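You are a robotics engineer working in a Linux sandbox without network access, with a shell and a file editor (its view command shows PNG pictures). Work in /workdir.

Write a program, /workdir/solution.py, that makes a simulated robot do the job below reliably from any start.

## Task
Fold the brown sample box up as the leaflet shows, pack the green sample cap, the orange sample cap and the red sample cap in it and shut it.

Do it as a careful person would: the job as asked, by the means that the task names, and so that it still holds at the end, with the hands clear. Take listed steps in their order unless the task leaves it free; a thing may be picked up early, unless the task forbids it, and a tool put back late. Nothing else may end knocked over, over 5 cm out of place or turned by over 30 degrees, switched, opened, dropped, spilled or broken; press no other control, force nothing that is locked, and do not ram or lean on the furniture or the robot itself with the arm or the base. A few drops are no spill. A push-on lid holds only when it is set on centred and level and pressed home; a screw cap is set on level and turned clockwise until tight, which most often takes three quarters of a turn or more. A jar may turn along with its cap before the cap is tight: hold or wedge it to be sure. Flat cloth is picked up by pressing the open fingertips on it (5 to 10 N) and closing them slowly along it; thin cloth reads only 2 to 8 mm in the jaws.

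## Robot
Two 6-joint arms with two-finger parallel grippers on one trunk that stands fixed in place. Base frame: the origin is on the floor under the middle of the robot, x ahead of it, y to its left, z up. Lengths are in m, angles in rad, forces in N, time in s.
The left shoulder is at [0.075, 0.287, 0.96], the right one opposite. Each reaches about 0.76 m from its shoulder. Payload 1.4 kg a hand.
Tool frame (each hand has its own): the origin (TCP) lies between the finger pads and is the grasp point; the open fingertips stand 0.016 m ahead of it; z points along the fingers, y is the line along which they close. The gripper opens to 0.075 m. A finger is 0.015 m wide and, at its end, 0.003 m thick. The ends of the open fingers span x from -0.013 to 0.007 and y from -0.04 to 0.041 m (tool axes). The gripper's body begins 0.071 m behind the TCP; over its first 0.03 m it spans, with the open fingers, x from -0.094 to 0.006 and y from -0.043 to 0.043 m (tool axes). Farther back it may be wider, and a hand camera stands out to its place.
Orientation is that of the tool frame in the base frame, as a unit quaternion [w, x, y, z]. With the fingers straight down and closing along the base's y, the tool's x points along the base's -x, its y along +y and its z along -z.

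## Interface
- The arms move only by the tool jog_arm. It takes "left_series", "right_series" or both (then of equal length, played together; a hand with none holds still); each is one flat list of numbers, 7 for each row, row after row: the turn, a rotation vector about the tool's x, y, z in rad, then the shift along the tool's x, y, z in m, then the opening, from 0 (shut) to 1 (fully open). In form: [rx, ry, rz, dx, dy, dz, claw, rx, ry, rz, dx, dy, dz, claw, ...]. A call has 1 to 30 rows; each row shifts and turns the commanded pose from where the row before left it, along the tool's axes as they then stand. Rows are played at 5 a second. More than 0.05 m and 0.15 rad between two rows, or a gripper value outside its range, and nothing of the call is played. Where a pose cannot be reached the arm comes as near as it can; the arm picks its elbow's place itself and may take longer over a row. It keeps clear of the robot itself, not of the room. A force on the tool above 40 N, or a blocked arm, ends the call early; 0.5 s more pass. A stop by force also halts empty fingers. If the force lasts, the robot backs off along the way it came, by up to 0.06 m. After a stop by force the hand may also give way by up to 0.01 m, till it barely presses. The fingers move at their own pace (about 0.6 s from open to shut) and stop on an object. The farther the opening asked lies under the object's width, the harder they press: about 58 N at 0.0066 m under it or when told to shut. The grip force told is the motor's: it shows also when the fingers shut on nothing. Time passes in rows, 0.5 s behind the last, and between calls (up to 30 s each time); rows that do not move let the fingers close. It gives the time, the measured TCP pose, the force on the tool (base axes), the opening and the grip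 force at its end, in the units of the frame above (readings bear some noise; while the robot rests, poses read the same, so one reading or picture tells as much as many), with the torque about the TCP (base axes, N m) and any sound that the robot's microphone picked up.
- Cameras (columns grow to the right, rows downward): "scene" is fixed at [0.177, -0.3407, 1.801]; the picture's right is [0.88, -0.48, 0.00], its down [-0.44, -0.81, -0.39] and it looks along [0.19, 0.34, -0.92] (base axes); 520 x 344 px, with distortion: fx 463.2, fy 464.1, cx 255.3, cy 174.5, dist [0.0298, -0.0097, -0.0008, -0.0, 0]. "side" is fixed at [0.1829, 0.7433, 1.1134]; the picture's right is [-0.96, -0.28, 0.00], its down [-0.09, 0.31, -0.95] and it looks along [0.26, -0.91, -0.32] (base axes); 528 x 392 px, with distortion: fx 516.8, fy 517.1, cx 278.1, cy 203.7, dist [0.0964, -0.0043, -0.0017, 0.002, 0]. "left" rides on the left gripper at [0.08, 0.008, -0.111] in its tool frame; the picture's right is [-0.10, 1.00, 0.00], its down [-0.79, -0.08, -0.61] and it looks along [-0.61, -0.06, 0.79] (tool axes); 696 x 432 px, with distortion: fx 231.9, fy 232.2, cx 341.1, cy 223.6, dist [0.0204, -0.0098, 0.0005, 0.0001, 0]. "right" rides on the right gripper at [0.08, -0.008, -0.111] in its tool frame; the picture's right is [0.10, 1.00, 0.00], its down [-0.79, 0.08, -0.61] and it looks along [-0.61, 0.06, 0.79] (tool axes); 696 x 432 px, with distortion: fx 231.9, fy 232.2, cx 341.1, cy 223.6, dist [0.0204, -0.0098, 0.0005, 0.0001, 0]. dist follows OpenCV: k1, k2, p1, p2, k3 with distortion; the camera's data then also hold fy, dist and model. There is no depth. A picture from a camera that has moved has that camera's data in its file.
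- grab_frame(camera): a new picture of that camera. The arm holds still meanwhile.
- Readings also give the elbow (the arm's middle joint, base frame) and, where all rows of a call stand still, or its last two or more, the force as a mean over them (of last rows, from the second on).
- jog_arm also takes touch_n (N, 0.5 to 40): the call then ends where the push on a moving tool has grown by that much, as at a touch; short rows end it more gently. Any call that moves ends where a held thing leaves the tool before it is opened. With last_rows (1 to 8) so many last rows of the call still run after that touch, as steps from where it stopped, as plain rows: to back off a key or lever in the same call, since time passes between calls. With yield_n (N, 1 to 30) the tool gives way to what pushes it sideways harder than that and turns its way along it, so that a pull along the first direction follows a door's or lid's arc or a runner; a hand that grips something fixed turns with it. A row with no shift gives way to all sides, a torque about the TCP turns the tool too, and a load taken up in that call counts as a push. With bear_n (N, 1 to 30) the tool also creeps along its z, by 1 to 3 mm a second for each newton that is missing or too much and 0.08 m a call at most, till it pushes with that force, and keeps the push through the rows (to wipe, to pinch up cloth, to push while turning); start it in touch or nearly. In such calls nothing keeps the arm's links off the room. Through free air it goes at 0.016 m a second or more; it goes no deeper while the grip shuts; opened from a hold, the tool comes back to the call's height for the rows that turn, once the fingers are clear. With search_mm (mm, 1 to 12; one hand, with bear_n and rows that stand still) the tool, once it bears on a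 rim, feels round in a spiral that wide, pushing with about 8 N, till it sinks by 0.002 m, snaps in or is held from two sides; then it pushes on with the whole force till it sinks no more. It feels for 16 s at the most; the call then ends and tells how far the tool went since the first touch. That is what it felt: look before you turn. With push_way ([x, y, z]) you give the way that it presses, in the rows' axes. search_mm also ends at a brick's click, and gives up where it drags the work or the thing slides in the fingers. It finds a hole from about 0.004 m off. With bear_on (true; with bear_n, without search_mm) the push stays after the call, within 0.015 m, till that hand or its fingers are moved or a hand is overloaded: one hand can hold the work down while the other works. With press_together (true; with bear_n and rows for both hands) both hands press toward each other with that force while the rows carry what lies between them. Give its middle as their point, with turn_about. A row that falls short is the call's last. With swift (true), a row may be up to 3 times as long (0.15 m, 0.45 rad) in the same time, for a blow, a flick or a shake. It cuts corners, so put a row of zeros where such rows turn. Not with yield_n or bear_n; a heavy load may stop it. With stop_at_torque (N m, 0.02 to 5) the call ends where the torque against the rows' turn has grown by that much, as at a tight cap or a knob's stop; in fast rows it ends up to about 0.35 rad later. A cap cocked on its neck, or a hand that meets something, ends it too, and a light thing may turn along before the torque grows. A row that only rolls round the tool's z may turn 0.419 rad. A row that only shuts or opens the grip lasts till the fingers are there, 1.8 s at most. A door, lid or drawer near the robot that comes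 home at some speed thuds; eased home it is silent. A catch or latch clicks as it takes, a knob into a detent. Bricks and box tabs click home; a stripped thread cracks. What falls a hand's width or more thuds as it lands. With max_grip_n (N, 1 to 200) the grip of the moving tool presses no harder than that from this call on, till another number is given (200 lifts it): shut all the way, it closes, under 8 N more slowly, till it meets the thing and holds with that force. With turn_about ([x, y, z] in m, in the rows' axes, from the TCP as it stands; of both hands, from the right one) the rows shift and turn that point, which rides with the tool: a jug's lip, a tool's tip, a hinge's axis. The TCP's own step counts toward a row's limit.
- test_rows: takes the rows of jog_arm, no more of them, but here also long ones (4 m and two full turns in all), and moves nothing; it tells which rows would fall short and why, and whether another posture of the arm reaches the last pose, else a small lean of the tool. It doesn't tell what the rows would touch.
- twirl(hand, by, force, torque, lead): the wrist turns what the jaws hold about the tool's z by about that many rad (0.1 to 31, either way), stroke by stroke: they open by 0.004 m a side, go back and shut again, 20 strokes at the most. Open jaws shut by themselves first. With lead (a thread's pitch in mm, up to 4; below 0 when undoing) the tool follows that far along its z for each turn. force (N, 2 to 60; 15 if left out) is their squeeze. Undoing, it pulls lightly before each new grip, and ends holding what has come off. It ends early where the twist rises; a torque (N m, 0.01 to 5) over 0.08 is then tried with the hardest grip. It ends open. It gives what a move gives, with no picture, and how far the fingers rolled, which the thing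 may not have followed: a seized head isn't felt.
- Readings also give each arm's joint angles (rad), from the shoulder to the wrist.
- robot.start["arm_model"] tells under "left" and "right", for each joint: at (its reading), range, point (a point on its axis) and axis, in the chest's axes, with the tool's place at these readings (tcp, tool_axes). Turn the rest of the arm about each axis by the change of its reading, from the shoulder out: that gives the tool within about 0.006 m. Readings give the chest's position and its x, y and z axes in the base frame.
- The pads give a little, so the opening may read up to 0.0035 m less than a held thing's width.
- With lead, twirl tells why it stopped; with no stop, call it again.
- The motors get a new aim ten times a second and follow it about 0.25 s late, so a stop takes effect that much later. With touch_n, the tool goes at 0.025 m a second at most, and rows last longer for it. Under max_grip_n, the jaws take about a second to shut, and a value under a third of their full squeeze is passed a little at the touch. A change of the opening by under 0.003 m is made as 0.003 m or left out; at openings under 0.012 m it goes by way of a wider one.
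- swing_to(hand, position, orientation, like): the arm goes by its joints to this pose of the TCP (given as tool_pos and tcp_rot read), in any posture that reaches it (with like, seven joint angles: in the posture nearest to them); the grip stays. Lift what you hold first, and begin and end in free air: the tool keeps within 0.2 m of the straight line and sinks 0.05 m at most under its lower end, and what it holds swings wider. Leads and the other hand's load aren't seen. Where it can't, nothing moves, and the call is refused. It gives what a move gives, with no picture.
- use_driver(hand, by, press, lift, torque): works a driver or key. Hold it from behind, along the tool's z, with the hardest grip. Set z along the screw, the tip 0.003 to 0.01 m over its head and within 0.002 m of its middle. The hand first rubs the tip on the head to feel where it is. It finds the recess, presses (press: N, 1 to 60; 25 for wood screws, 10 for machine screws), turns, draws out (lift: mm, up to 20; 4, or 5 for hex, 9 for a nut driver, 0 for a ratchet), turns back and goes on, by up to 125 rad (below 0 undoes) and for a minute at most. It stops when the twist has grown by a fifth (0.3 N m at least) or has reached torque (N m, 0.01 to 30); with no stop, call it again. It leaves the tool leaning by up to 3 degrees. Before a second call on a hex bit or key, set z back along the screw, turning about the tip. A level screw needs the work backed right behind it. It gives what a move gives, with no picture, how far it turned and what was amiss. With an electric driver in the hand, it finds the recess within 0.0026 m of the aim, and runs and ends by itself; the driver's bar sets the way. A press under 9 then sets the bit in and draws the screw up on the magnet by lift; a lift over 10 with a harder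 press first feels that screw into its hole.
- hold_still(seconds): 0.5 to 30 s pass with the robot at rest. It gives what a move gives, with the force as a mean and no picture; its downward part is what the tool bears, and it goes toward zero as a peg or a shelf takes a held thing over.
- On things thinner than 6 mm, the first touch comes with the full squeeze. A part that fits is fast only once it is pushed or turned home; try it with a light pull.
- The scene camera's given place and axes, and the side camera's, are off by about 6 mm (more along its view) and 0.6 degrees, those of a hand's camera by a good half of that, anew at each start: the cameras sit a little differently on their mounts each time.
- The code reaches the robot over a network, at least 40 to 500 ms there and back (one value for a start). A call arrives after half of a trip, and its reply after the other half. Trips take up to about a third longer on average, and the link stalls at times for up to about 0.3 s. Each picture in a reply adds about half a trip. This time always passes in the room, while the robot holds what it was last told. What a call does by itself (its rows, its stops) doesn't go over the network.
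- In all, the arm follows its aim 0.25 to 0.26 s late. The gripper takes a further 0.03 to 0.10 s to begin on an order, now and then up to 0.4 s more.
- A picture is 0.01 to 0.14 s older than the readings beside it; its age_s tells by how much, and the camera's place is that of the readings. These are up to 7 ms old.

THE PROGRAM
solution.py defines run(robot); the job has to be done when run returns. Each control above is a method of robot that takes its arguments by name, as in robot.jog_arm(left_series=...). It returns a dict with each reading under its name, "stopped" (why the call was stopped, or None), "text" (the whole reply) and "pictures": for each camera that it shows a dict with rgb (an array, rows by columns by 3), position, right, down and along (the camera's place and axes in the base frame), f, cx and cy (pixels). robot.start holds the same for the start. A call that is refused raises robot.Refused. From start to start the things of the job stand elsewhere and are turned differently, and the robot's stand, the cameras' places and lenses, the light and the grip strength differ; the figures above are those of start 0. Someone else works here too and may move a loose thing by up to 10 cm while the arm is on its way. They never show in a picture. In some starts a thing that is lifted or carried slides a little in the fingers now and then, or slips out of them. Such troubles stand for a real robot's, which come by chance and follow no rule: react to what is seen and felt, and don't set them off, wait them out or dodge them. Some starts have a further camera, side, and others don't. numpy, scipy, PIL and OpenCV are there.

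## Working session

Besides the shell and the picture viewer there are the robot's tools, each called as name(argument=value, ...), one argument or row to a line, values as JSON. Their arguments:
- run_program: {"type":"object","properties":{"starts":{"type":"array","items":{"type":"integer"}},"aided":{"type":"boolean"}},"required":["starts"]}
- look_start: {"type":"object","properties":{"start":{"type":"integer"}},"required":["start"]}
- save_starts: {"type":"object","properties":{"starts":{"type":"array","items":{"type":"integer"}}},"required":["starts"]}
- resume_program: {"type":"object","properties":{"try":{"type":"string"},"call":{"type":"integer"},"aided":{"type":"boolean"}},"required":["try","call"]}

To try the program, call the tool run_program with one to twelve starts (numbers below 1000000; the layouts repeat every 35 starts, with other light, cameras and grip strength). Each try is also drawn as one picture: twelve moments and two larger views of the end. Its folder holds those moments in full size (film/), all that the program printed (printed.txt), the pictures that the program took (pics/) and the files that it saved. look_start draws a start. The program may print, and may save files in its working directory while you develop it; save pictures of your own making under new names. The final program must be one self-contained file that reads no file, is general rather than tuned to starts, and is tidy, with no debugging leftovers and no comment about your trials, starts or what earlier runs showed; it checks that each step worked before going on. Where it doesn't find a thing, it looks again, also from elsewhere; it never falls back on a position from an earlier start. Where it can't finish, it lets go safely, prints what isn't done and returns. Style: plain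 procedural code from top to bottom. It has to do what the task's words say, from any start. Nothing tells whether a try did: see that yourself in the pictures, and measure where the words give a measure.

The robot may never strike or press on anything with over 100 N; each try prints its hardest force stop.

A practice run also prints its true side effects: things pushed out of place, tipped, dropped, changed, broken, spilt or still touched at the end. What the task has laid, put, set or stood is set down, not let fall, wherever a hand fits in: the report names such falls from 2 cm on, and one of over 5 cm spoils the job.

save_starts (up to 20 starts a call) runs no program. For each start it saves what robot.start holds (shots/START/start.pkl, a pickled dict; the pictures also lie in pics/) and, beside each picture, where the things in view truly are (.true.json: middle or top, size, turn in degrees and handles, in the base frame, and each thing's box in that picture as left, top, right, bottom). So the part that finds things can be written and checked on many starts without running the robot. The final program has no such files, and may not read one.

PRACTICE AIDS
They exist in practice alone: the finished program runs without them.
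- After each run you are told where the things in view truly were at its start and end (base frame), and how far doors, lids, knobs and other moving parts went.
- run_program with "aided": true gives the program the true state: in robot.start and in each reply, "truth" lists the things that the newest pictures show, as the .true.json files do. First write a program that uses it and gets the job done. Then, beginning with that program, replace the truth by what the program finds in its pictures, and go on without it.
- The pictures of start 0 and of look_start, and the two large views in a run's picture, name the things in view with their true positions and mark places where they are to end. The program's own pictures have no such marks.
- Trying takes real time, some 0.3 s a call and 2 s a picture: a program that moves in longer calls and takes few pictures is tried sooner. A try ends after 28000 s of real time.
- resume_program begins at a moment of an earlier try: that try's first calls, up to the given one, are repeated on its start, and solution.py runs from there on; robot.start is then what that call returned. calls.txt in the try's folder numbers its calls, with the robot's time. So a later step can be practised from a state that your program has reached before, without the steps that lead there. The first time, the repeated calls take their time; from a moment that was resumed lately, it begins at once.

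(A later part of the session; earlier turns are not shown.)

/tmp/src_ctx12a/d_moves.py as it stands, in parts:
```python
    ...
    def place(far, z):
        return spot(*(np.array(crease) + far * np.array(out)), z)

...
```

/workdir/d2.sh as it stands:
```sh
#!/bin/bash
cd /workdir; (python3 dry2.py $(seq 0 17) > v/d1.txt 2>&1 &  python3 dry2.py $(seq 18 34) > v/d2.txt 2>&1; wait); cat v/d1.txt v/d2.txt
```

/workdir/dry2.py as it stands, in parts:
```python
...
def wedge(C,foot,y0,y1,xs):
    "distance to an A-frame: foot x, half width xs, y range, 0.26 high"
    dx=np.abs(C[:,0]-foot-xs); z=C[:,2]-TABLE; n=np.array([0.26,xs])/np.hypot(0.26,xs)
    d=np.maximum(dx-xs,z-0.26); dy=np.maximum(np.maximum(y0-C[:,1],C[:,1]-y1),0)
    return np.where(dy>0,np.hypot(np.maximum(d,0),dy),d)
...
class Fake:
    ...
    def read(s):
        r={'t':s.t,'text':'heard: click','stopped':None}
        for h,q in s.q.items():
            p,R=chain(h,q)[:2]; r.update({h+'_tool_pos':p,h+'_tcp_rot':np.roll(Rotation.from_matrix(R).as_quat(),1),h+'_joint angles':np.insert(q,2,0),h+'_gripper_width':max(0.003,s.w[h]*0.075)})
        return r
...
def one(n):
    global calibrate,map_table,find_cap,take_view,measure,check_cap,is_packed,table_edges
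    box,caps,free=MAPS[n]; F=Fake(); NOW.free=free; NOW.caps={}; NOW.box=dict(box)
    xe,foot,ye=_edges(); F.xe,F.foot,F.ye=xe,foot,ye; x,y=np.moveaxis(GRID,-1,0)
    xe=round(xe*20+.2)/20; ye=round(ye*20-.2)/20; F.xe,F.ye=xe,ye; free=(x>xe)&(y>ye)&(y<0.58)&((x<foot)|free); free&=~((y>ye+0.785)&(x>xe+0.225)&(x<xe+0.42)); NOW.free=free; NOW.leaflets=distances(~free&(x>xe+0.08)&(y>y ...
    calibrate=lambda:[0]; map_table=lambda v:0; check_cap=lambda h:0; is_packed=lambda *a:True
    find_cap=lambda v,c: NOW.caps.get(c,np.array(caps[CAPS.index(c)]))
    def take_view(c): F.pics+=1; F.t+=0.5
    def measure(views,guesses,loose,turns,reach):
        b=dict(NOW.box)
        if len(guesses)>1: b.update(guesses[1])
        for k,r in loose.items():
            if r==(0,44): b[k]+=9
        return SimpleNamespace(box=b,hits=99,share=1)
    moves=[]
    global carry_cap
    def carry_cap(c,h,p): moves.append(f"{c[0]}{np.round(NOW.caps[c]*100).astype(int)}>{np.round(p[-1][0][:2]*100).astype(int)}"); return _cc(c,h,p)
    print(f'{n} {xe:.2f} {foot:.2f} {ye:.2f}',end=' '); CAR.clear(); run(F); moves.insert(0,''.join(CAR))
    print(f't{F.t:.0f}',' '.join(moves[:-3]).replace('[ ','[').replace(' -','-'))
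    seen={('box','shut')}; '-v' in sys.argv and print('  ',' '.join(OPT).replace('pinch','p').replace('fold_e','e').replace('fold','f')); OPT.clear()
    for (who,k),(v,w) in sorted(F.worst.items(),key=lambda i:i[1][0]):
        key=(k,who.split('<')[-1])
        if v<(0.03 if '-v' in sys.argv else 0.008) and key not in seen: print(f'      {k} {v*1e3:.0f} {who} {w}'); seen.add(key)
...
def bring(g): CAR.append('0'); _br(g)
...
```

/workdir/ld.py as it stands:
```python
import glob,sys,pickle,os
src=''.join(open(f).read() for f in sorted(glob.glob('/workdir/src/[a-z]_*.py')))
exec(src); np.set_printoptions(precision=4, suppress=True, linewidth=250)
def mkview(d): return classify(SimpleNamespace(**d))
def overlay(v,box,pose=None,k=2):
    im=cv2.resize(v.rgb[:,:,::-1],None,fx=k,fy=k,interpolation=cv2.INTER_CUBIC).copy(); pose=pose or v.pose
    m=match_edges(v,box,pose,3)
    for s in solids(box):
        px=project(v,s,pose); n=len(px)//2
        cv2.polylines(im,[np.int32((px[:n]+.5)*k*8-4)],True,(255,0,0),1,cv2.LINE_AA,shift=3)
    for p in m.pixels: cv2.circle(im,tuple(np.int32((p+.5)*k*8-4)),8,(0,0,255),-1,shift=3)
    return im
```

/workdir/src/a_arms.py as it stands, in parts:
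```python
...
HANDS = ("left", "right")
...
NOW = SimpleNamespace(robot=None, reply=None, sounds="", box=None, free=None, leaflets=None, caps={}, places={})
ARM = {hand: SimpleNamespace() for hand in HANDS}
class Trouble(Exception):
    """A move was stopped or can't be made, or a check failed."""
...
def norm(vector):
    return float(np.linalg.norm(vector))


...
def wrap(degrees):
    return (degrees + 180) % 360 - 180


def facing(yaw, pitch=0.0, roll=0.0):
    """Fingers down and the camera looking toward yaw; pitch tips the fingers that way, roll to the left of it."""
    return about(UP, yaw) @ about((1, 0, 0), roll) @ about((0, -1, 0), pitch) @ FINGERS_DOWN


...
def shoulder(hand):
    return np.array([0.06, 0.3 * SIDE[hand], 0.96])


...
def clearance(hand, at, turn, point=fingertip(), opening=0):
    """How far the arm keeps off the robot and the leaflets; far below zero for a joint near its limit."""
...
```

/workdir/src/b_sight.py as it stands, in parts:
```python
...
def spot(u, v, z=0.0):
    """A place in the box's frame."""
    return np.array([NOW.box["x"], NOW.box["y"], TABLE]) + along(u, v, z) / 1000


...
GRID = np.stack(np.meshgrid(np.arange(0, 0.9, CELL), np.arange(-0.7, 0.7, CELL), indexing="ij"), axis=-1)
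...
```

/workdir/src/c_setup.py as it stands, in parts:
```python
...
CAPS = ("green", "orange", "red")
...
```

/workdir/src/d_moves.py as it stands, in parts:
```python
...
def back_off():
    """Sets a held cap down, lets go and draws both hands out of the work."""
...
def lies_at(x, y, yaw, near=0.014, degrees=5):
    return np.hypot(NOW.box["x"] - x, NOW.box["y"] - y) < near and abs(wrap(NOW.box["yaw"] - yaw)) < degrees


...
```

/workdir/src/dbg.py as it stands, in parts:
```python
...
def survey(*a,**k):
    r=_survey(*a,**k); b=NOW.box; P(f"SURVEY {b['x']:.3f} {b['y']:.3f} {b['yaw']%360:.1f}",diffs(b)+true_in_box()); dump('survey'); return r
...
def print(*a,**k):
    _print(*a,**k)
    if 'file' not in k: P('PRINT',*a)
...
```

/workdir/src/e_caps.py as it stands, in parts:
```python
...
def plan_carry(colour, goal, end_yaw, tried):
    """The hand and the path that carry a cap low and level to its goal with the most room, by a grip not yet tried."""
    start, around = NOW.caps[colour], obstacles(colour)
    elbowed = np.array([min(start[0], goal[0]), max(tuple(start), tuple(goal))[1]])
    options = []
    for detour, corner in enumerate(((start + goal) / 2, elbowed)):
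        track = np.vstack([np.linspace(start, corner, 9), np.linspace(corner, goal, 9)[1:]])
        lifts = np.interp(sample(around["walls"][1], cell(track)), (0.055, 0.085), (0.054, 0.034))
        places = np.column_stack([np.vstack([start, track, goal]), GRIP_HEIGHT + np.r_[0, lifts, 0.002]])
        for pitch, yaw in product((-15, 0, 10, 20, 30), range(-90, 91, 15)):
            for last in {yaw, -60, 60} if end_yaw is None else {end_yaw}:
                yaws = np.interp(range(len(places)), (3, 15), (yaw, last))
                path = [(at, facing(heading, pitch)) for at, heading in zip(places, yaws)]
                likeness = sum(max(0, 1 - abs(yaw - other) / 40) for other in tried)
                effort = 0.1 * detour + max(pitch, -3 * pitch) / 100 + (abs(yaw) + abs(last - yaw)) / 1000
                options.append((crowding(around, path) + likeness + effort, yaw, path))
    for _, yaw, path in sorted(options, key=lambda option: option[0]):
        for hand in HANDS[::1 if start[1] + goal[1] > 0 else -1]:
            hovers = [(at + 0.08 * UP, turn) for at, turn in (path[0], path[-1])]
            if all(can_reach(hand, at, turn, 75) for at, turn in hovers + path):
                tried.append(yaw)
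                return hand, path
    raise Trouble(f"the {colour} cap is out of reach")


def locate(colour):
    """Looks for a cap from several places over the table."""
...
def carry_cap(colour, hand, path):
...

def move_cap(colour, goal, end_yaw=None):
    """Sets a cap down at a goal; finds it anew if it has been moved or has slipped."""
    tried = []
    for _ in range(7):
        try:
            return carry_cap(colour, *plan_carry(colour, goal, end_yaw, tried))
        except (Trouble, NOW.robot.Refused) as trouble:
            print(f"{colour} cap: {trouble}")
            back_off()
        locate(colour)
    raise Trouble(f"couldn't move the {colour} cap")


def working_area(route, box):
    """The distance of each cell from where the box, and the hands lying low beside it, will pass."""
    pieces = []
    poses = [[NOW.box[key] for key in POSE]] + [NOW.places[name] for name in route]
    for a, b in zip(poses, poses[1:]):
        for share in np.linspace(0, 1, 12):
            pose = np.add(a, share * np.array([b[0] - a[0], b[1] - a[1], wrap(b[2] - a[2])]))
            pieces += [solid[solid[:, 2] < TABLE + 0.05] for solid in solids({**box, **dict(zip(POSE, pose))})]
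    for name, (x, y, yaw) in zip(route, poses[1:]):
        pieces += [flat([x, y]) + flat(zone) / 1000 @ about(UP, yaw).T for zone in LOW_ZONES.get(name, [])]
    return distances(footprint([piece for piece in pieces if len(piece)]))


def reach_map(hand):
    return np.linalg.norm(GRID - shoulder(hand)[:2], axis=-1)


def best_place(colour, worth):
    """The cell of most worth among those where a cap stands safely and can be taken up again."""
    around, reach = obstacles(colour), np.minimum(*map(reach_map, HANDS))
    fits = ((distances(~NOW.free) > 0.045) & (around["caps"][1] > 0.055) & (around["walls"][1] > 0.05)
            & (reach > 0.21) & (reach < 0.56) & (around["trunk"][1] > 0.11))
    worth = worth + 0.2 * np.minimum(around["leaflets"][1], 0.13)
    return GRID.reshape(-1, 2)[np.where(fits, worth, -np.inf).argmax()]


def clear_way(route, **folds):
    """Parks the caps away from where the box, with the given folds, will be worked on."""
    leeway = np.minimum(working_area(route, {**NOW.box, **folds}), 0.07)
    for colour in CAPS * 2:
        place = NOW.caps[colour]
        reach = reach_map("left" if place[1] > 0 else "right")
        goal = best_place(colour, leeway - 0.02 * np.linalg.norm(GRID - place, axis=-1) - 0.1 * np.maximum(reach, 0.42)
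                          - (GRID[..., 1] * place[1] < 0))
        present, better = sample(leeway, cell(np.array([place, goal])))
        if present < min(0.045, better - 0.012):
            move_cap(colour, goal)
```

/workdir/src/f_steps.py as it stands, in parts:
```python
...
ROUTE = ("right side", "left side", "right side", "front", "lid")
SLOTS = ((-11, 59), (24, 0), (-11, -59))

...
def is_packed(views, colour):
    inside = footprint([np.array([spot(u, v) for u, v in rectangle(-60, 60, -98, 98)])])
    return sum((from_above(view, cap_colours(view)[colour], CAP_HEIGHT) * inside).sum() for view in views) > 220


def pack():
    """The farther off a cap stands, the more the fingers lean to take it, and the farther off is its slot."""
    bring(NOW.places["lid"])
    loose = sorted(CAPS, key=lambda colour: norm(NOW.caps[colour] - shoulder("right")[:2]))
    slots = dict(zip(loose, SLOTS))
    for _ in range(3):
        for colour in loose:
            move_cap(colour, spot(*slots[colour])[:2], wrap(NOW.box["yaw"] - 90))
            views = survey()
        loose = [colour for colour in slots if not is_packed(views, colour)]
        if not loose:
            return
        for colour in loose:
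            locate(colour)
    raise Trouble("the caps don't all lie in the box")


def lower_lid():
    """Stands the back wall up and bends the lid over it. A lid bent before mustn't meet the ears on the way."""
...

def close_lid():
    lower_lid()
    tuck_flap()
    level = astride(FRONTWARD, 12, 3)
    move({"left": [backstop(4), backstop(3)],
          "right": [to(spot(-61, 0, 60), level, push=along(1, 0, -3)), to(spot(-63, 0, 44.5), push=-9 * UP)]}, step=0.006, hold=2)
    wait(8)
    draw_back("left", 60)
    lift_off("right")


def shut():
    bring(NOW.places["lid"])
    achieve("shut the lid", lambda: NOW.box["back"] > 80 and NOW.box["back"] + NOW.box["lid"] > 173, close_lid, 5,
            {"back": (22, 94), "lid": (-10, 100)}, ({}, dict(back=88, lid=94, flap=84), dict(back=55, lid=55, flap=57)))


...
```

```bash
cd /workdir; python3 - <<'E'
import pickle,numpy as np
M=pickle.load(open('maps.pkl','rb'))
for n in range(35): print(n,np.round(np.array(M[n][1])*1e3).astype(int).tolist(), np.round([M[n][0][k] for k in('x','y','yaw')],2))
E
```

```text
0 [[310, 229], [515, -219], [351, -220]] [0.38 0.01 2.23]
1 [[250, 273], [534, -185], [391, -270]] [ 0.29 -0.06 38.45]
2 [[368, 231], [415, -380], [272, -400]] [ 3.800e-01 -4.000e-02 -7.625e+01]
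3 [[325, 279], [220, -245], [368, -280]] [ 0.35  0.03 -1.18]
4 [[423, 367], [624, -123], [483, -169]] [0.44 0.03 9.04]
5 [[404, 298], [360, -146], [377, -256]] [ 0.41  0.02 -8.4 ]
6 [[328, 314], [287, -224], [381, -226]] [  0.37   0.05 -41.02]
7 [[505, 373], [359, -161], [453, -267]] [ 5.000e-01  8.000e-02 -8.046e+01]
8 [[242, 330], [516, -111], [380, -232]] [ 3.9000e-01  9.0000e-02 -1.1147e+02]
9 [[306, 235], [273, -202], [461, -264]] [ 0.4  -0.   55.26]
10 [[335, 277], [435, -186], [528, -191]] [ 0.44  0.06 25.28]
11 [[377, 207], [349, -268], [463, -367]] [ 4.9000e-01 -5.0000e-02  1.6341e+02]
12 [[418, 438], [362, -93], [460, -112]] [  0.42   0.11 -17.21]
13 [[345, 280], [402, -290], [285, -318]] [ 0.34 -0.03 -5.84]
14 [[443, 119], [273, -288], [459, -352]] [  0.34  -0.08 -19.61]
15 [[425, 335], [549, -189], [325, -224]] [5.2000e-01 7.0000e-02 1.6477e+02]
16 [[317, 256], [251, -234], [422, -250]] [ 0.33  0.03 16.43]
17 [[399, 197], [520, -230], [328, -286]] [ 0.36 -0.01 -9.1 ]
18 [[454, 342], [550, -151], [350, -316]] [ 4.8000e-01  9.0000e-02 -1.2981e+02]
19 [[433, 299], [285, -110], [388, -142]] [  0.32   0.1  -10.61]
20 [[500, 202], [601, -260], [436, -303]] [ 4.400e-01 -5.000e-02 -1.502e+02]
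21 [[326, 297], [256, -189], [426, -221]] [ 0.33  0.05 12.54]
22 [[487, 240], [544, -249], [303, -276]] [ 0.43 -0.05  3.07]
23 [[458, 321], [480, -107], [341, -213]] [0.47 0.09 0.72]
24 [[407, 206], [648, -278], [553, -309]] [ 0.45 -0.04 -7.69]
25 [[358, 209], [580, -230], [342, -282]] [ 4.300e-01 -4.000e-02  4.681e+01]
26 [[422, 241], [461, -184], [465, -353]] [  0.45   0.02 -18.14]
27 [[395, 209], [374, -262], [281, -334]] [ 4.7000e-01  1.0000e-02 -1.5449e+02]
28 [[423, 364], [561, -105], [312, -109]] [ 0.39  0.11 19.24]
29 [[485, 221], [321, -296], [430, -386]] [ 0.47 -0.09 38.83]
30 [[413, 283], [339, -187], [561, -208]] [  0.32   0.05 -15.39]
31 [[406, 225], [407, -248], [508, -260]] [ 0.49 -0.   31.4 ]
32 [[396, 180], [414, -330], [542, -340]] [  0.47  -0.09 -26.89]
33 [[438, 269], [599, -286], [349, -328]] [ 0.34 -0.08 -3.53]
34 [[518, 291], [545, -235], [440, -299]] [ 0.47  0.03 20.22]
```

```bash
cd /workdir; cat > t.py <<'E'
exec(open('ld.py').read())
for h in HANDS: ARM[h].error=np.zeros(17)
NOW.leaflets=np.ones(GRID.shape[:2])
for p in ((.22,-.245),(.2,-.3),(.2,-.15),(.25,-.234)):
    print(p)
    for pitch in (-35,-25,-15,0,15,30):
        print(f'{pitch:4d}',' '.join(f"{max(-99,min(clearance('right',np.array([*p,z]),facing(y,pitch),opening=75) for z in (.749,.829))*1e3):4.0f}" for y in range(-120,121,15)))
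E
python3 t.py
```

```text
(0.22, -0.245)
 -35  -99  -22  -11    3   18   34   50   64   75   64   50   34   18    3  -11  -22  -43
 -25  -99  -20  -11    1   14   29   43   53   53   53   43   29   14    1  -11  -20  -39
 -15  -99  -17  -11   -1   10   22   35   32   31   32   35   22   10   -1  -11  -18  -32
   0  -99  -13  -10   -5    2    9    6    6    6    6    6    9    2   -5  -11  -13  -20
  15  -99  -99  -11   -9  -12  -21  -21  -21  -21  -21  -21  -21  -12   -9  -10   -9   -5
  30  -99  -99  -99  -99  -28  -33  -33  -99  -99  -99  -99  -99  -99  -13  -10   -5  -99
(0.2, -0.3)
 -35  -61  -42  -31  -17   -2   14   30   44   55   44   30   14   -2  -17  -31  -42  -61
 -25  -59  -40  -31  -19   -6    9   23   36   41   36   23    9   -6  -19  -31  -40  -59
 -15  -99  -38  -31  -21  -10    2   15   24   22   24   15    2  -10  -21  -31  -38  -99
   0  -40  -33  -31  -25  -18   -8    2  -10  -17  -10    2   -8  -18  -25  -31  -33  -40
  15  -99  -29  -31  -29  -26  -21  -21  -99  -99  -99  -21  -21  -26  -29  -31  -29  -99
  30  -99  -99  -99  -34  -99  -99  -99  -99  -99  -99  -99  -99  -99  -34  -99  -99  -99
(0.2, -0.15)
 -35  -99  -99  -30  -17   -1   14   30   44   55   44   30   14   -2  -17  -31  -42  -61
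 -25  -99  -99  -30  -19   -5    9   23   36   40   36   23    9   -6  -19  -31  -40  -59
 -15  -99  -99  -99  -21  -10    3   15   25   25   25   15    2  -10  -21  -31  -38  -52
   0  -99  -99  -99  -25  -18   -8    2    6    6    6    2   -8  -18  -25  -31  -33  -40
  15  -99  -99  -99  -99  -26  -21  -21  -21  -21  -21  -21  -21  -26  -29  -30  -29  -25
  30  -99  -99  -99  -99  -99  -33  -33  -33  -33  -33  -99  -99  -99  -33  -30  -24  -17
(0.25, -0.234)
 -35  -99    8   19   33   48   64   80   94  100   94   80   64   48   33   19    8  -13
 -25  -99   10   19   31   44   59   73   76   76   76   73   59   44   31   19   10   -9
 -15  -99   13   19   29   40   52   55   51   50   51   55   52   40   29   19   12   -2
   0  -99   17   20   25   32   28   18   13   12   13   18   28   32   25   19   17   10
  15  -99  -99   19   21   16   -7  -20  -21  -21  -21  -20   -7   16   21   20   21   25
  30  -99  -99  -99   16    2  -28  -33  -33  -99  -99  -99  -99    2   17   20   25  -99
```

```bash
cd /workdir; python3 - <<'E'
def sub(f,a,b):
    s=open('src/'+f).read(); assert s.count(a)==1,(f,a,s.count(a)); open('src/'+f,'w').write(s.replace(a,b))
sub('e_caps.py','''                return hand, path
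    raise Trouble(f"the {colour} cap is out of reach")
''','''                return hand, path
    return None
''')
sub('e_caps.py','''    """The hand and the path that carry a cap low and level to its goal with the most room, by a grip not yet tried."""''',
'''    """The hand and the path that carry a cap low and level to its goal with the most room, or None. Grips at the
    yaws in tried are avoided."""''')
s=open('src/e_caps.py').read()
a=s.index('def move_cap'); b=s.index('def working_area'); c=s.index('def reach_map'); d=s.index('def clear_way')
new='''def move_cap(colour, goal, end_yaw=None):
    """Sets a cap down at a goal, by way of a handier place if no one grip serves. Finds it anew after any trouble."""
    tried = []
    for _ in range(8):
        try:
            plan = plan_carry(colour, goal, end_yaw, tried)
            if plan:
                return carry_cap(colour, *plan)
            halfway = (NOW.caps[colour] + goal) / 2
            handy = best_place(colour, -np.linalg.norm(GRID - halfway, axis=-1) - 3 * np.abs(reach_map(*HANDS) - 0.34))
            plan = plan_carry(colour, handy, None, tried)
            if not plan:
                raise Trouble("it is out of reach")
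            carry_cap(colour, *plan)
            tried = []
        except (Trouble, NOW.robot.Refused) as trouble:
            print(f"{colour} cap: {trouble}")
            back_off()
            locate(colour)
    raise Trouble(f"couldn't move the {colour} cap")


'''
s=s[:a]+s[c:d]+new+s[b:c]+s[d:]
s=s.replace('''def reach_map(hand):
    return np.linalg.norm(GRID - shoulder(hand)[:2], axis=-1)
''','''def reach_map(*hands):
    """The distance of each cell from the nearest shoulder of these hands."""
    return np.min([np.linalg.norm(GRID - shoulder(hand)[:2], axis=-1) for hand in hands], axis=0)
''').replace('np.minimum(*map(reach_map, HANDS))','reach_map(*HANDS)')
s=s.replace('''        reach = reach_map("left" if place[1] > 0 else "right")
        goal = best_place(colour, leeway - 0.02 * np.linalg.norm(GRID - place, axis=-1) - 0.1 * np.maximum(reach, 0.42)
                          - (GRID[..., 1] * place[1] < 0))
''','''        effort = 0.02 * np.linalg.norm(GRID - place, axis=-1) + 0.1 * np.maximum(reach_map(*HANDS), 0.42)
        goal = best_place(colour, leeway - effort - (GRID[..., 1] * place[1] < 0))
''')
open('src/e_caps.py','w').write(s)
s=open('dry2.py').read()
s=s.replace("d=np.maximum(dx-xs,z-0.26);","d=np.maximum(np.maximum((foot+0.27*z-C[:,0])*0.965,C[:,0]-foot-2*xs),z-0.26);")
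open('dry2.py','w').write(s)
E
./d2.sh 2>&1 | cut -c1-230 | grep -v "arms 3 close_lid\|box 4 fold_on_lid"
```

```text
0 0.20 0.66 -0.40 t1107 0100102121110 g[31 23]>[28 40] o[52-22]>[57-36] r[35-22]>[26-36] g[28 40]>[25-15] g[25-15]>[26-22]
1 0.15 0.64 -0.35 t1071 0100101121110 g[25 27]>[25 39] o[53-18]>[52-30] r[39-27]>[60-26] g[25 39]>[25-14] g[25-14]>[26-22]
2 0.20 0.60 -0.50 t1047 0100101121110 g[37 23]>[30 41] o[42-38]>[42-41] g[30 41]>[25-15] g[25-15]>[27-28]
      table 2 fork<fold<stand_up<fold_sides l[41  6 74]
      leafL 6 come<hover<take<fold_ear l[47 16 82]
3 0.15 0.63 -0.40 t1111 0100101121110 g[32 28]>[24 45] o[22-24]>[40-36] o[40-36]>[52-36] r[37-28]>[56-28] g[24 45]>[25-18] g[25-18]>[27-27]
4 0.25 0.72 -0.35 t1117 0100102121110 g[42 37]>[30 45] o[62-12]>[60-30] r[48-17]>[30-30] g[30 45]>[30-12] g[30-12]>[30-22]
5 0.20 0.67 -0.35 t1103 0100102121110 g[40 30]>[50 30] o[36-15]>[57-30] r[38-26]>[27-30] g[50 30]>[25-10] g[25-10]>[25-20]
6 0.20 0.69 -0.40 t1106 0100102121110 g[33 31]>[30 41] o[29-22]>[26-36] r[38-23]>[57-36] g[30 41]>[25-15] g[25-15]>[26-22]
7 0.30 0.73 -0.35 t1098 0100102032110 g[50 37]>[35 45] o[36-16]>[60-30] r[45-27]>[61-22] g[35 45]>[35-14] g[35-14]>[35-22]
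8 0.15 0.62 -0.35 t1065 0100101121110 g[24 33]>[25 39] o[52-11]>[52-30] r[38-23]>[60-26] g[25 39]>[25-14] g[25-14]>[26-22]
      leafB -2 carry_cap<carry_cap<move_cap<pack r[ 60 -26  75]
      leafB -1 carry_cap<carry_cap<move_cap<clear_way r[ 60 -26  75]
9 0.20 0.62 -0.35 t1103 0100102121110 g[31 24]>[25 45] o[27-20]>[27-30] r[46-26]>[57-30] g[25 45]>[25-10] g[25-10]>[25-20]
10 0.25 0.72 -0.35 t1106 0100102121110 g[34 28]>[30 45] o[44-19]>[60-30] r[53-19]>[61-22] g[30 45]>[30-12] g[30-12]>[30-22]
11 0.25 0.73 -0.50 t1066 0100102121110 g[38 21]>[34 41] o[35-27]>[30-39] r[46-37]>[46-41] g[34 41]>[30-17] g[30-17]>[30-30]
12 0.20 0.69 -0.30 t1086 0100101121110 g[42 44]>[26 45] o[36-9]>[60-26] r[46-11]>[27-26] g[26 45]>[25-6] g[25-6]>[35-22]
13 0.20 0.68 -0.40 t1092 0100102121110 g[34 28]>[30 41] o[40-29]>[57-36] r[28-32]>[26-36] g[30 41]>[25-15] g[25-15]>[26-22]
14 0.15 0.61 -0.45 t1070 0100101111110 g[44 12]>[24 45] o[27-29]>[39-40] r[46-35]>[47-39] g[24 45]>[25-18] g[25-18]>[27-30]
15 0.25 0.71 -0.40 t1054 0100102121110 g[42 34]>[34 41] o[55-19]>[60-36] r[32-22]>[30-36] g[34 41]>[30-17] g[30-17]>[30-23]
16 0.15 0.62 -0.40 t1104 0100101121110 g[32 26]>[24 45] o[25-23]>[52-36] r[42-25]>[56-28] g[24 45]>[25-18] g[25-18]>[27-27]
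17 0.20 0.68 -0.40 t1107 0100102121110 g[40 20]>[30 41] o[52-23]>[57-36] r[33-29]>[26-36] g[30 41]>[25-15] g[25-15]>[26-22]
18 0.25 0.79 -0.45 t1084 0100102121110 g[45 34]>[34 41] o[55-15]>[47-40] r[35-32]>[30-39] g[34 41]>[30-17] g[30-17]>[30-28]
19 0.20 0.59 -0.35 t1086 0100101121110 g[43 30]>[26 45] o[28-11]>[27-30] r[39-14]>[54-30] g[26 45]>[25-10] g[25-10]>[25-20]
20 0.30 0.78 -0.50 t1050 0100102032110 g[50 20]>[40 41] r[44-30]>[44-41] g[40 41]>[35-18] g[35-18]>[35-22]
21 0.15 0.62 -0.40 t1110 0100101121110 g[33 30]>[24 45] o[26-19]>[52-36] r[43-22]>[56-28] g[24 45]>[25-18] g[25-18]>[27-27]
22 0.25 0.74 -0.45 t1105 0100102121110 g[49 24]>[34 41] o[54-25]>[47-40] r[30-28]>[30-39] g[34 41]>[30-17] g[30-17]>[30-28]
23 0.25 0.74 -0.30 t1104 0100102121110 g[46 32]>[30 46] o[48-11]>[60-26] r[34-21]>[30-26] g[30 46]>[30-8] g[30-8]>[38-22]
24 0.30 0.78 -0.45 t1102 0100102032110 g[41 21]>[37 41] r[55-31]>[47-40] g[37 41]>[35-18] g[35-18]>[35-22]
25 0.25 0.75 -0.45 t1102 0100102121110 g[36 21]>[32 41] o[58-23]>[47-40] r[34-28]>[30-39] g[32 41]>[30-17] g[30-17]>[30-28]
26 0.25 0.74 -0.45 t1103 0100102121110 g[42 24]>[34 41] o[46-18]>[30-39] r[46-35]>[47-40] g[34 41]>[30-17] g[30-17]>[30-28]
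27 0.20 0.70 -0.45 t1052 0100102121110 g[40 21]>[30 41] o[37-26]>[44-40] r[28-33]>[26-38] g[30 41]>[25-15] g[25-15]>[27-26]
28 0.25 0.72 -0.30 t1119 0100102121110 g[42 36]>[30 46] o[56-10]>[60-26] r[31-11]>[30-26] g[30 46]>[30-8] g[30-8]>[38-22]
29 0.25 0.74 -0.50 t1085 0100102121110 g[48 22]>[34 41] o[32-30]>[30-39] g[34 41]>[30-17] g[30-17]>[30-30]
30 0.15 0.70 -0.35 t1084 0100101121110 g[41 28]>[49 30] o[34-19]>[52-30] r[56-21]>[60-26] g[49 30]>[25-14] g[25-14]>[26-22]
31 0.30 0.78 -0.45 t1123 0100102032110 g[41 22]>[37 41] o[41-25]>[47-40] r[51-26]>[55-39] g[37 41]>[35-18] g[35-18]>[35-22]
32 0.30 0.77 -0.45 t1119 0100102032110 g[40 18]>[37 41] o[41-33]>[46-40] r[54-34]>[55-40] g[37 41]>[35-18] g[35-18]>[35-22]
33 0.20 0.73 -0.45 t1084 0100102121110 g[44 27]>[30 41] r[35-33]>[28-40] g[30 41]>[25-15] g[25-15]>[27-26]
34 0.30 0.77 -0.40 t1137 0100102032110 g[52 29]>[40 41] o[55-24]>[60-26] r[44-30]>[60-36] g[40 41]>[35-18] g[35-18]>[35-22]
```

```bash
cd /workdir; python3 - <<'E'
def sub(f,a,b):
    s=open('src/'+f).read(); assert s.count(a)==1,(f,a,s.count(a)); open('src/'+f,'w').write(s.replace(a,b))
sub('f_steps.py','''    """The farther off a cap stands, the more the fingers lean to take it, and the farther off is its slot."""
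    bring(NOW.places["lid"])
    loose = sorted(CAPS, key=lambda colour: norm(NOW.caps[colour] - shoulder("right")[:2]))
    slots = dict(zip(loose, SLOTS))
    for _ in range(3):
        for colour in loose:
            move_cap(colour, spot(*slots[colour])[:2], wrap(NOW.box["yaw"] - 90))
            views = survey()
        loose = [colour for colour in slots if not is_packed(views, colour)]
''','''    """The slots are filled from near to far, so that the broad side of the fingers faces the empty part of the box."""
    loose = CAPS
    for _ in range(3):
        for colour in loose:
            bring(NOW.places["lid"])
            move_cap(colour, spot(*SLOTS[colour])[:2], wrap(NOW.box["yaw"] - 90))
            views = survey()
        loose = [colour for colour in CAPS if not is_packed(views, colour)]
''')
sub('f_steps.py','SLOTS = ((-11, 59), (24, 0), (-11, -59))','SLOTS = {"green": (-11, 59), "orange": (24, 0), "red": (-11, -59)}')
E
sed -i "s/' '.join(moves\[:-3\])/' '.join(moves[:1]+[str(len(moves)-1)]+moves[-3:] if '-p' in sys.argv else moves[:-3])/" dry2.py; sed -i 's/dry2.py \$(seq/dry2.py $1 $(seq/g' d2.sh; ./d2.sh -p 2>&1 | cut -c1-200 | grep -v "arms 3 close_lid\|box 4 fold_on_lid"
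```

```text
0 0.20 0.66 -0.40 t1107 010010212111000 8 g[26-22]>[31-7] o[57-36]>[36-3] r[26-36]>[42-5]
1 0.15 0.64 -0.35 t1071 010010112111000 8 g[26-22]>[31-8] o[52-30]>[36-4] r[60-26]>[42-7]
2 0.20 0.60 -0.50 t1048 010010112111000 7 g[27-28]>[31-7] o[42-41]>[36-3] r[27-40]>[42-5]
      table 2 fork<fold<stand_up<fold_sides l[41  6 74]
      leafL 6 come<hover<take<fold_ear l[47 16 82]
3 0.15 0.63 -0.40 t1111 010010112111000 9 g[27-27]>[31-13] o[52-36]>[36-9] r[56-28]>[42-11]
4 0.25 0.72 -0.35 t1118 010010212111000 8 g[30-22]>[32-2] o[60-30]>[37  2] r[30-30]>[44  0]
5 0.20 0.67 -0.35 t1102 010010212111000 8 g[25-20]>[31-2] o[57-30]>[36  2] r[27-30]>[42  0]
6 0.20 0.69 -0.40 t1106 010010212111000 8 g[26-22]>[31-7] o[26-36]>[36-3] r[57-36]>[42-5]
7 0.30 0.73 -0.35 t1098 010010203211000 8 g[35-22]>[37-2] o[60-30]>[43  2] r[61-22]>[49  0]
8 0.15 0.62 -0.35 t1065 010010112111000 8 g[26-22]>[31-8] o[52-30]>[36-4] r[60-26]>[42-7]
      leafB -2 carry_cap<carry_cap<move_cap<pack r[ 60 -26  75]
      leafB -1 carry_cap<carry_cap<move_cap<clear_way r[ 60 -26  75]
9 0.20 0.62 -0.35 t1103 010010212111000 8 g[25-20]>[31-2] o[27-30]>[36  2] r[57-30]>[42  0]
10 0.25 0.72 -0.35 t1106 010010212111000 8 g[30-22]>[32-2] o[60-30]>[37  2] r[61-22]>[44  0]
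11 0.25 0.73 -0.50 t1066 010010212111000 8 g[30-30]>[32-7] o[30-39]>[37-3] r[46-41]>[44-5]
12 0.20 0.69 -0.30 t1084 010010112111000 8 g[35-22]>[31-2] o[60-26]>[36  2] r[27-26]>[42  0]
13 0.20 0.68 -0.40 t1092 010010212111000 8 g[26-22]>[31-7] o[57-36]>[36-3] r[26-36]>[42-5]
14 0.15 0.61 -0.45 t1070 010010111111000 8 g[27-30]>[31-16] o[39-40]>[36-12] r[47-39]>[42-14]
15 0.25 0.71 -0.40 t1054 010010212111000 8 g[30-23]>[32-7] o[60-36]>[37-3] r[30-36]>[44-5]
16 0.15 0.62 -0.40 t1104 010010112111000 8 g[27-27]>[31-13] o[52-36]>[36-9] r[56-28]>[42-11]
17 0.20 0.68 -0.40 t1107 010010212111000 8 g[26-22]>[31-7] o[57-36]>[36-3] r[26-36]>[42-5]
18 0.25 0.79 -0.45 t1085 010010212111000 8 g[30-28]>[32-7] o[47-40]>[37-3] r[30-39]>[44-5]
19 0.20 0.59 -0.35 t1086 010010112111000 8 g[25-20]>[31-2] o[27-30]>[36  2] r[54-30]>[42  0]
20 0.30 0.78 -0.50 t1050 010010203211000 7 g[35-22]>[37-7] o[60-26]>[43-3] r[44-41]>[49-5]
21 0.15 0.62 -0.40 t1110 010010112111000 8 g[27-27]>[31-13] o[52-36]>[36-9] r[56-28]>[42-11]
22 0.25 0.74 -0.45 t1106 010010212111000 8 g[30-28]>[32-7] o[47-40]>[37-3] r[30-39]>[44-5]
23 0.25 0.74 -0.30 t1104 010010212111000 8 g[38-22]>[32-2] o[60-26]>[37  2] r[30-26]>[44  0]
24 0.30 0.78 -0.45 t1102 010010203211000 7 g[35-22]>[37-7] o[65-28]>[43-3] r[47-40]>[49-5]
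25 0.25 0.75 -0.45 t1103 010010212111000 8 g[30-28]>[32-7] o[47-40]>[37-3] r[30-39]>[44-5]
26 0.25 0.74 -0.45 t1103 010010212111000 8 g[30-28]>[32-7] o[30-39]>[37-3] r[47-40]>[44-5]
27 0.20 0.70 -0.45 t1053 010010212111000 8 g[27-26]>[31-7] o[44-40]>[36-3] r[26-38]>[42-5]
28 0.25 0.72 -0.30 t1119 010010212111000 8 g[38-22]>[32-2] o[60-26]>[37  2] r[30-26]>[44  0]
29 0.25 0.74 -0.50 t1085 010010212111000 7 g[30-30]>[32-7] o[30-39]>[37-3] r[43-39]>[44-5]
30 0.15 0.70 -0.35 t1084 010010112111000 8 g[26-22]>[31-8] o[52-30]>[36-4] r[60-26]>[42-7]
31 0.30 0.78 -0.45 t1123 010010203211000 8 g[35-22]>[37-7] o[47-40]>[43-3] r[55-39]>[49-5]
32 0.30 0.77 -0.45 t1119 010010203211000 8 g[35-22]>[37-7] o[46-40]>[43-3] r[55-40]>[49-5]
33 0.20 0.73 -0.45 t1084 010010212111000 7 g[27-26]>[31-7] o[60-29]>[36-3] r[28-40]>[42-5]
34 0.30 0.77 -0.40 t1137 010010203211000 8 g[35-22]>[37-7] o[60-26]>[43-3] r[60-36]>[49-5]
```

```bash
cd /workdir; grep -n "isn't where" runs/0[5-6]*/out.txt | cut -c1-120; sed -n 608,626p runs/065_start14/out.txt | cut -c1-170; grep -n "SURVEY" runs/065_start14/out.txt | sed -n '28,40p' | cut -c1-60
```

```text
runs/065_start14/out.txt:616:PRINT green cap: it isn't where it was
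runs/065_start19/out.txt:626:PRINT orange cap: it isn't where it was
runs/065_start37/out.txt:673:PRINT green cap: it isn't where it was
runs/065_start37/out.txt:682:PRINT green cap: it isn't where it was
runs/065_start37/out.txt:692:PRINT green cap: it isn't where it was
runs/065_start37/out.txt:702:PRINT green cap: it isn't where it was
runs/065_start37/out.txt:711:PRINT green cap: it isn't where it was
survey:12        t1126 l[232 25 175] e[-3 3 -6] w0 F[3 3 -1] r[-61 61 187] e[1 -2 6] w0 F[0 0 -2] RS90 LFE90 RFE90 RBE86 WT92 IW87 LF59 box[1 4 -0.3]
  measure v91 hits540 share0.94 0.4s LS90 RS92 LFE86(90) RFE86(90) LBE87 RBE88 FW89 WT89(92) IW91(87) BW35 LF60 LW88 RW89
SURVEY 0.360 -0.141 97.7 LS90 RS92 LFE86(90) RFE86(90) LBE87 RBE88 FW89 WT89(92) IW91(87) BW35 LF60 LW88 RW89 box[1 -2 0.0]
## state 564 t1126 real2227 survey
MOVE CAP green [ 0.2791 -0.2984] -> [ 0.3029 -0.1595]
come:3           t1129 r[-148 101 93] e[-2 0 4] w75 F[-0 -1 1] l[451 30 165] e[2 -0 -5] w0 F[-1 -4 0] RS90 LFE90 RFE90 RBE86 WT92 IW87 box[1 -2 -0.1]
carry_cap:3      t1130 r[-149 100 83] e[-3 -1 4] w75 F[0 -0 2] RS90 LFE90 RFE90 RBE86 WT92 IW87 box[1 -2 -0.1]
  cap green 1 None 
PRINT green cap: it isn't where it was
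leave:2          t1132 r[-153 85 129] e[-4 -15 6] w75 F[1 1 -2] RS90 LFE90 RFE90 RBE86 WT92 IW87 box[1 -2 -0.1]
rise:5           t1133 r[-152 85 178] e[-3 -15 7] w75 F[0 -0 -2] RS90 LFE90 RFE90 RBE86 WT92 IW87 box[1 -2 -0.1]
locate:6         t1135 l[433 12 178] e[-3 -0 -3] w75 F[1 4 -2] r[-140 84 185] e[-2 -5 4] w75 F[-0 3 -2] RS90 LFE90 RFE90 RBE86 WT92 IW87 box[1 -2 -0.1]
  cap green 3 None 
locate:6         t1138 l[253 -30 176] e[-6 5 -5] w75 F[2 4 -2] r[25 -3 184] e[4 -0 3] w75 F[-2 5 -2] RS90 LFE90 RFE90 RBE86 WT92 IW87 box[1 -2 -0.2]
  cap green 3 [ 0.3516 -0.2725] [ 1.8 -4.9]
come:3           t1142 r[-129 31 93] e[0 5 4] w75 F[-0 -3 -2] l[449 30 167] e[1 -1 -3] w75 F[-0 -3 -0] RS90 LFE90 RFE90 RBE86 WT92 IW87 box[1 -2 -0.1]
carry_cap:3      t1143 r[-131 25 82] e[-2 -1 3] w75 F[1 -0 2] RS90 LFE90 RFE90 RBE86 WT92 IW87 box[1 -2 -0.1]
  cap green 1 [ 0.3488 -0.2609] [-1.   6.7]
carry_cap:8      t1145 r[-122 27 38] e[-4 -0 3] w75 F[-1 -0 2] RS90 LFE90 RFE90 RBE86 WT92 IW87 box[1 -2 -0.1]
536:SURVEY 0.384 0.021 223.7 LS91 RS90 LFE87(90) RFE86(90) L
548:SURVEY 0.371 -0.118 133.8 LS91 RS91 LFE87(90) RFE86(90) 
566:SURVEY 0.373 -0.118 133.7 LS91 RS91 LFE87(90) RFE86(90) 
578:SURVEY 0.369 -0.041 85.9 LS91 RS91 LFE86(90) RFE86(90) L
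597:SURVEY 0.370 -0.038 86.2 LS90 RS92 LFE86(90) RFE86(90) L
610:SURVEY 0.360 -0.141 97.7 LS90 RS92 LFE86(90) RFE86(90) L
638:SURVEY 0.360 -0.140 97.6 LS90 RS92(90) LFE86(90) RFE86(9
656:SURVEY 0.360 -0.140 97.6 LS90 RS92(90) LFE87(90) RFE86(9
674:SURVEY 0.361 -0.140 97.7 LS90 RS92(90) LFE86(90) RFE86(9
696:SURVEY 0.360 -0.140 97.6 LS89 RS92(90) LFE86(90) RFE86(9
716:SURVEY 0.360 -0.140 97.6 LS89 RS92(90) LFE86(90) RFE86(9
```

```bash
cd /workdir; cat > t.py <<'E'
import glob,pickle,numpy as np,sys
for r in sorted(glob.glob('runs/'+sys.argv[1]+'*')):
    prev=None; out=[]
    tags={int(l.split()[2]):' '.join(l.split()[5:]) for l in open(r+'/out.txt') if l.startswith('## state')}
    for f in sorted(glob.glob(r+'/states/*.pkl')):
        S=pickle.load(open(f,'rb')); C=np.array(S['truth'].get('caps',[])); K=S['now']['caps']
        if len(C)!=3 or len(K)<3: continue
        d=np.array([C[i,:2]+S['off'][:2]-K[c] for i,c in enumerate(('green','orange','red'))])*1e3
        if prev is None or np.abs(d-prev).max()>12:
            if np.abs(d).max()>16: out.append(f"@{S['calls']}({tags.get(S['calls'],'')[:12]}) "+' '.join(f'{c}{np.round(x).astype(int)}' for c,x in zip('gor',d) if np.abs(x).max()>16))
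            prev=d
    print(r,out)
E
cp t.py capm.py; python3 capm.py 06[25]
```

```text
runs/062_start1 ['@46(cap) g[-19   4]', '@160(survey) g[-19   4] r[22  3]']
runs/062_start2 []
runs/062_start3 []
runs/062_start4 []
runs/062_start8 []
runs/062_start9 []
runs/065_start14 []
runs/065_start19 ['@89(survey) o[ 30 -38]']
runs/065_start23 []
runs/065_start32 ['@666(cap) o[ -34 -110] r[-115 -140]', '@688(cap) o[-193  -75] r[-257    5]', '@698(end) g[-234   -4] o[-257  -68] r[-308   14]']
runs/065_start37 ['@674(end) g[-4 32]']
runs/065_start42 []
runs/065_start43 []
runs/065_start64 []
```

```bash
cd /workdir; python3 - <<'E'
def sub(f,a,b):
    s=open('src/'+f).read(); assert s.count(a)==1,(f,a,s.count(a)); open('src/'+f,'w').write(s.replace(a,b))
sub('f_steps.py','''    loose = CAPS
    for _ in range(3):
        for colour in loose:
            bring(NOW.places["lid"])
''','''    bring(NOW.places["lid"])
    loose = CAPS
    for _ in range(3):
        for colour in loose:
''')
sub('f_steps.py','''def shut():
    bring(NOW.places["lid"])
''','''def shut():
''')
sub('f_steps.py','''def close_lid():
    lower_lid()
''','''def close_lid():
    if not lies_at(*NOW.places["lid"], near=0.025, degrees=9):
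        bring(NOW.places["lid"])
    lower_lid()
''')
E
python3 dry2.py 3 20 | cut -c1-200; cat exp/f2.py; ./b.sh exp/f2.py; rm -rf /tmp/src_ctx14a; cp -r src /tmp/src_ctx14a; df -h /workdir | tail -1; du -sh runs; nproc
```

```text
3 0.15 0.63 -0.40 t1111 010010112111 g[32 28]>[24 45] o[22-24]>[40-36] o[40-36]>[52-36] r[37-28]>[56-28] g[24 45]>[25-18] g[25-18]>[27-27]
      arms 3 close_lid<shut l[36 -4 77] r[ 37 -17  78]
      box 4 fold_on_lid<fold_wings r[ 33 -15  84]
20 0.30 0.78 -0.50 t1050 010010203211 g[50 20]>[40 41] r[44-30]>[44-41] g[40 41]>[35-18] g[35-18]>[35-22]
      arms 3 close_lid<shut l[42  2 77] r[ 44 -11  78]
      box 4 fold_on_lid<fold_wings r[ 38 -15  84]
/dev/vda        252G  4.9G   77G   6% /
3.3G	runs
2
```

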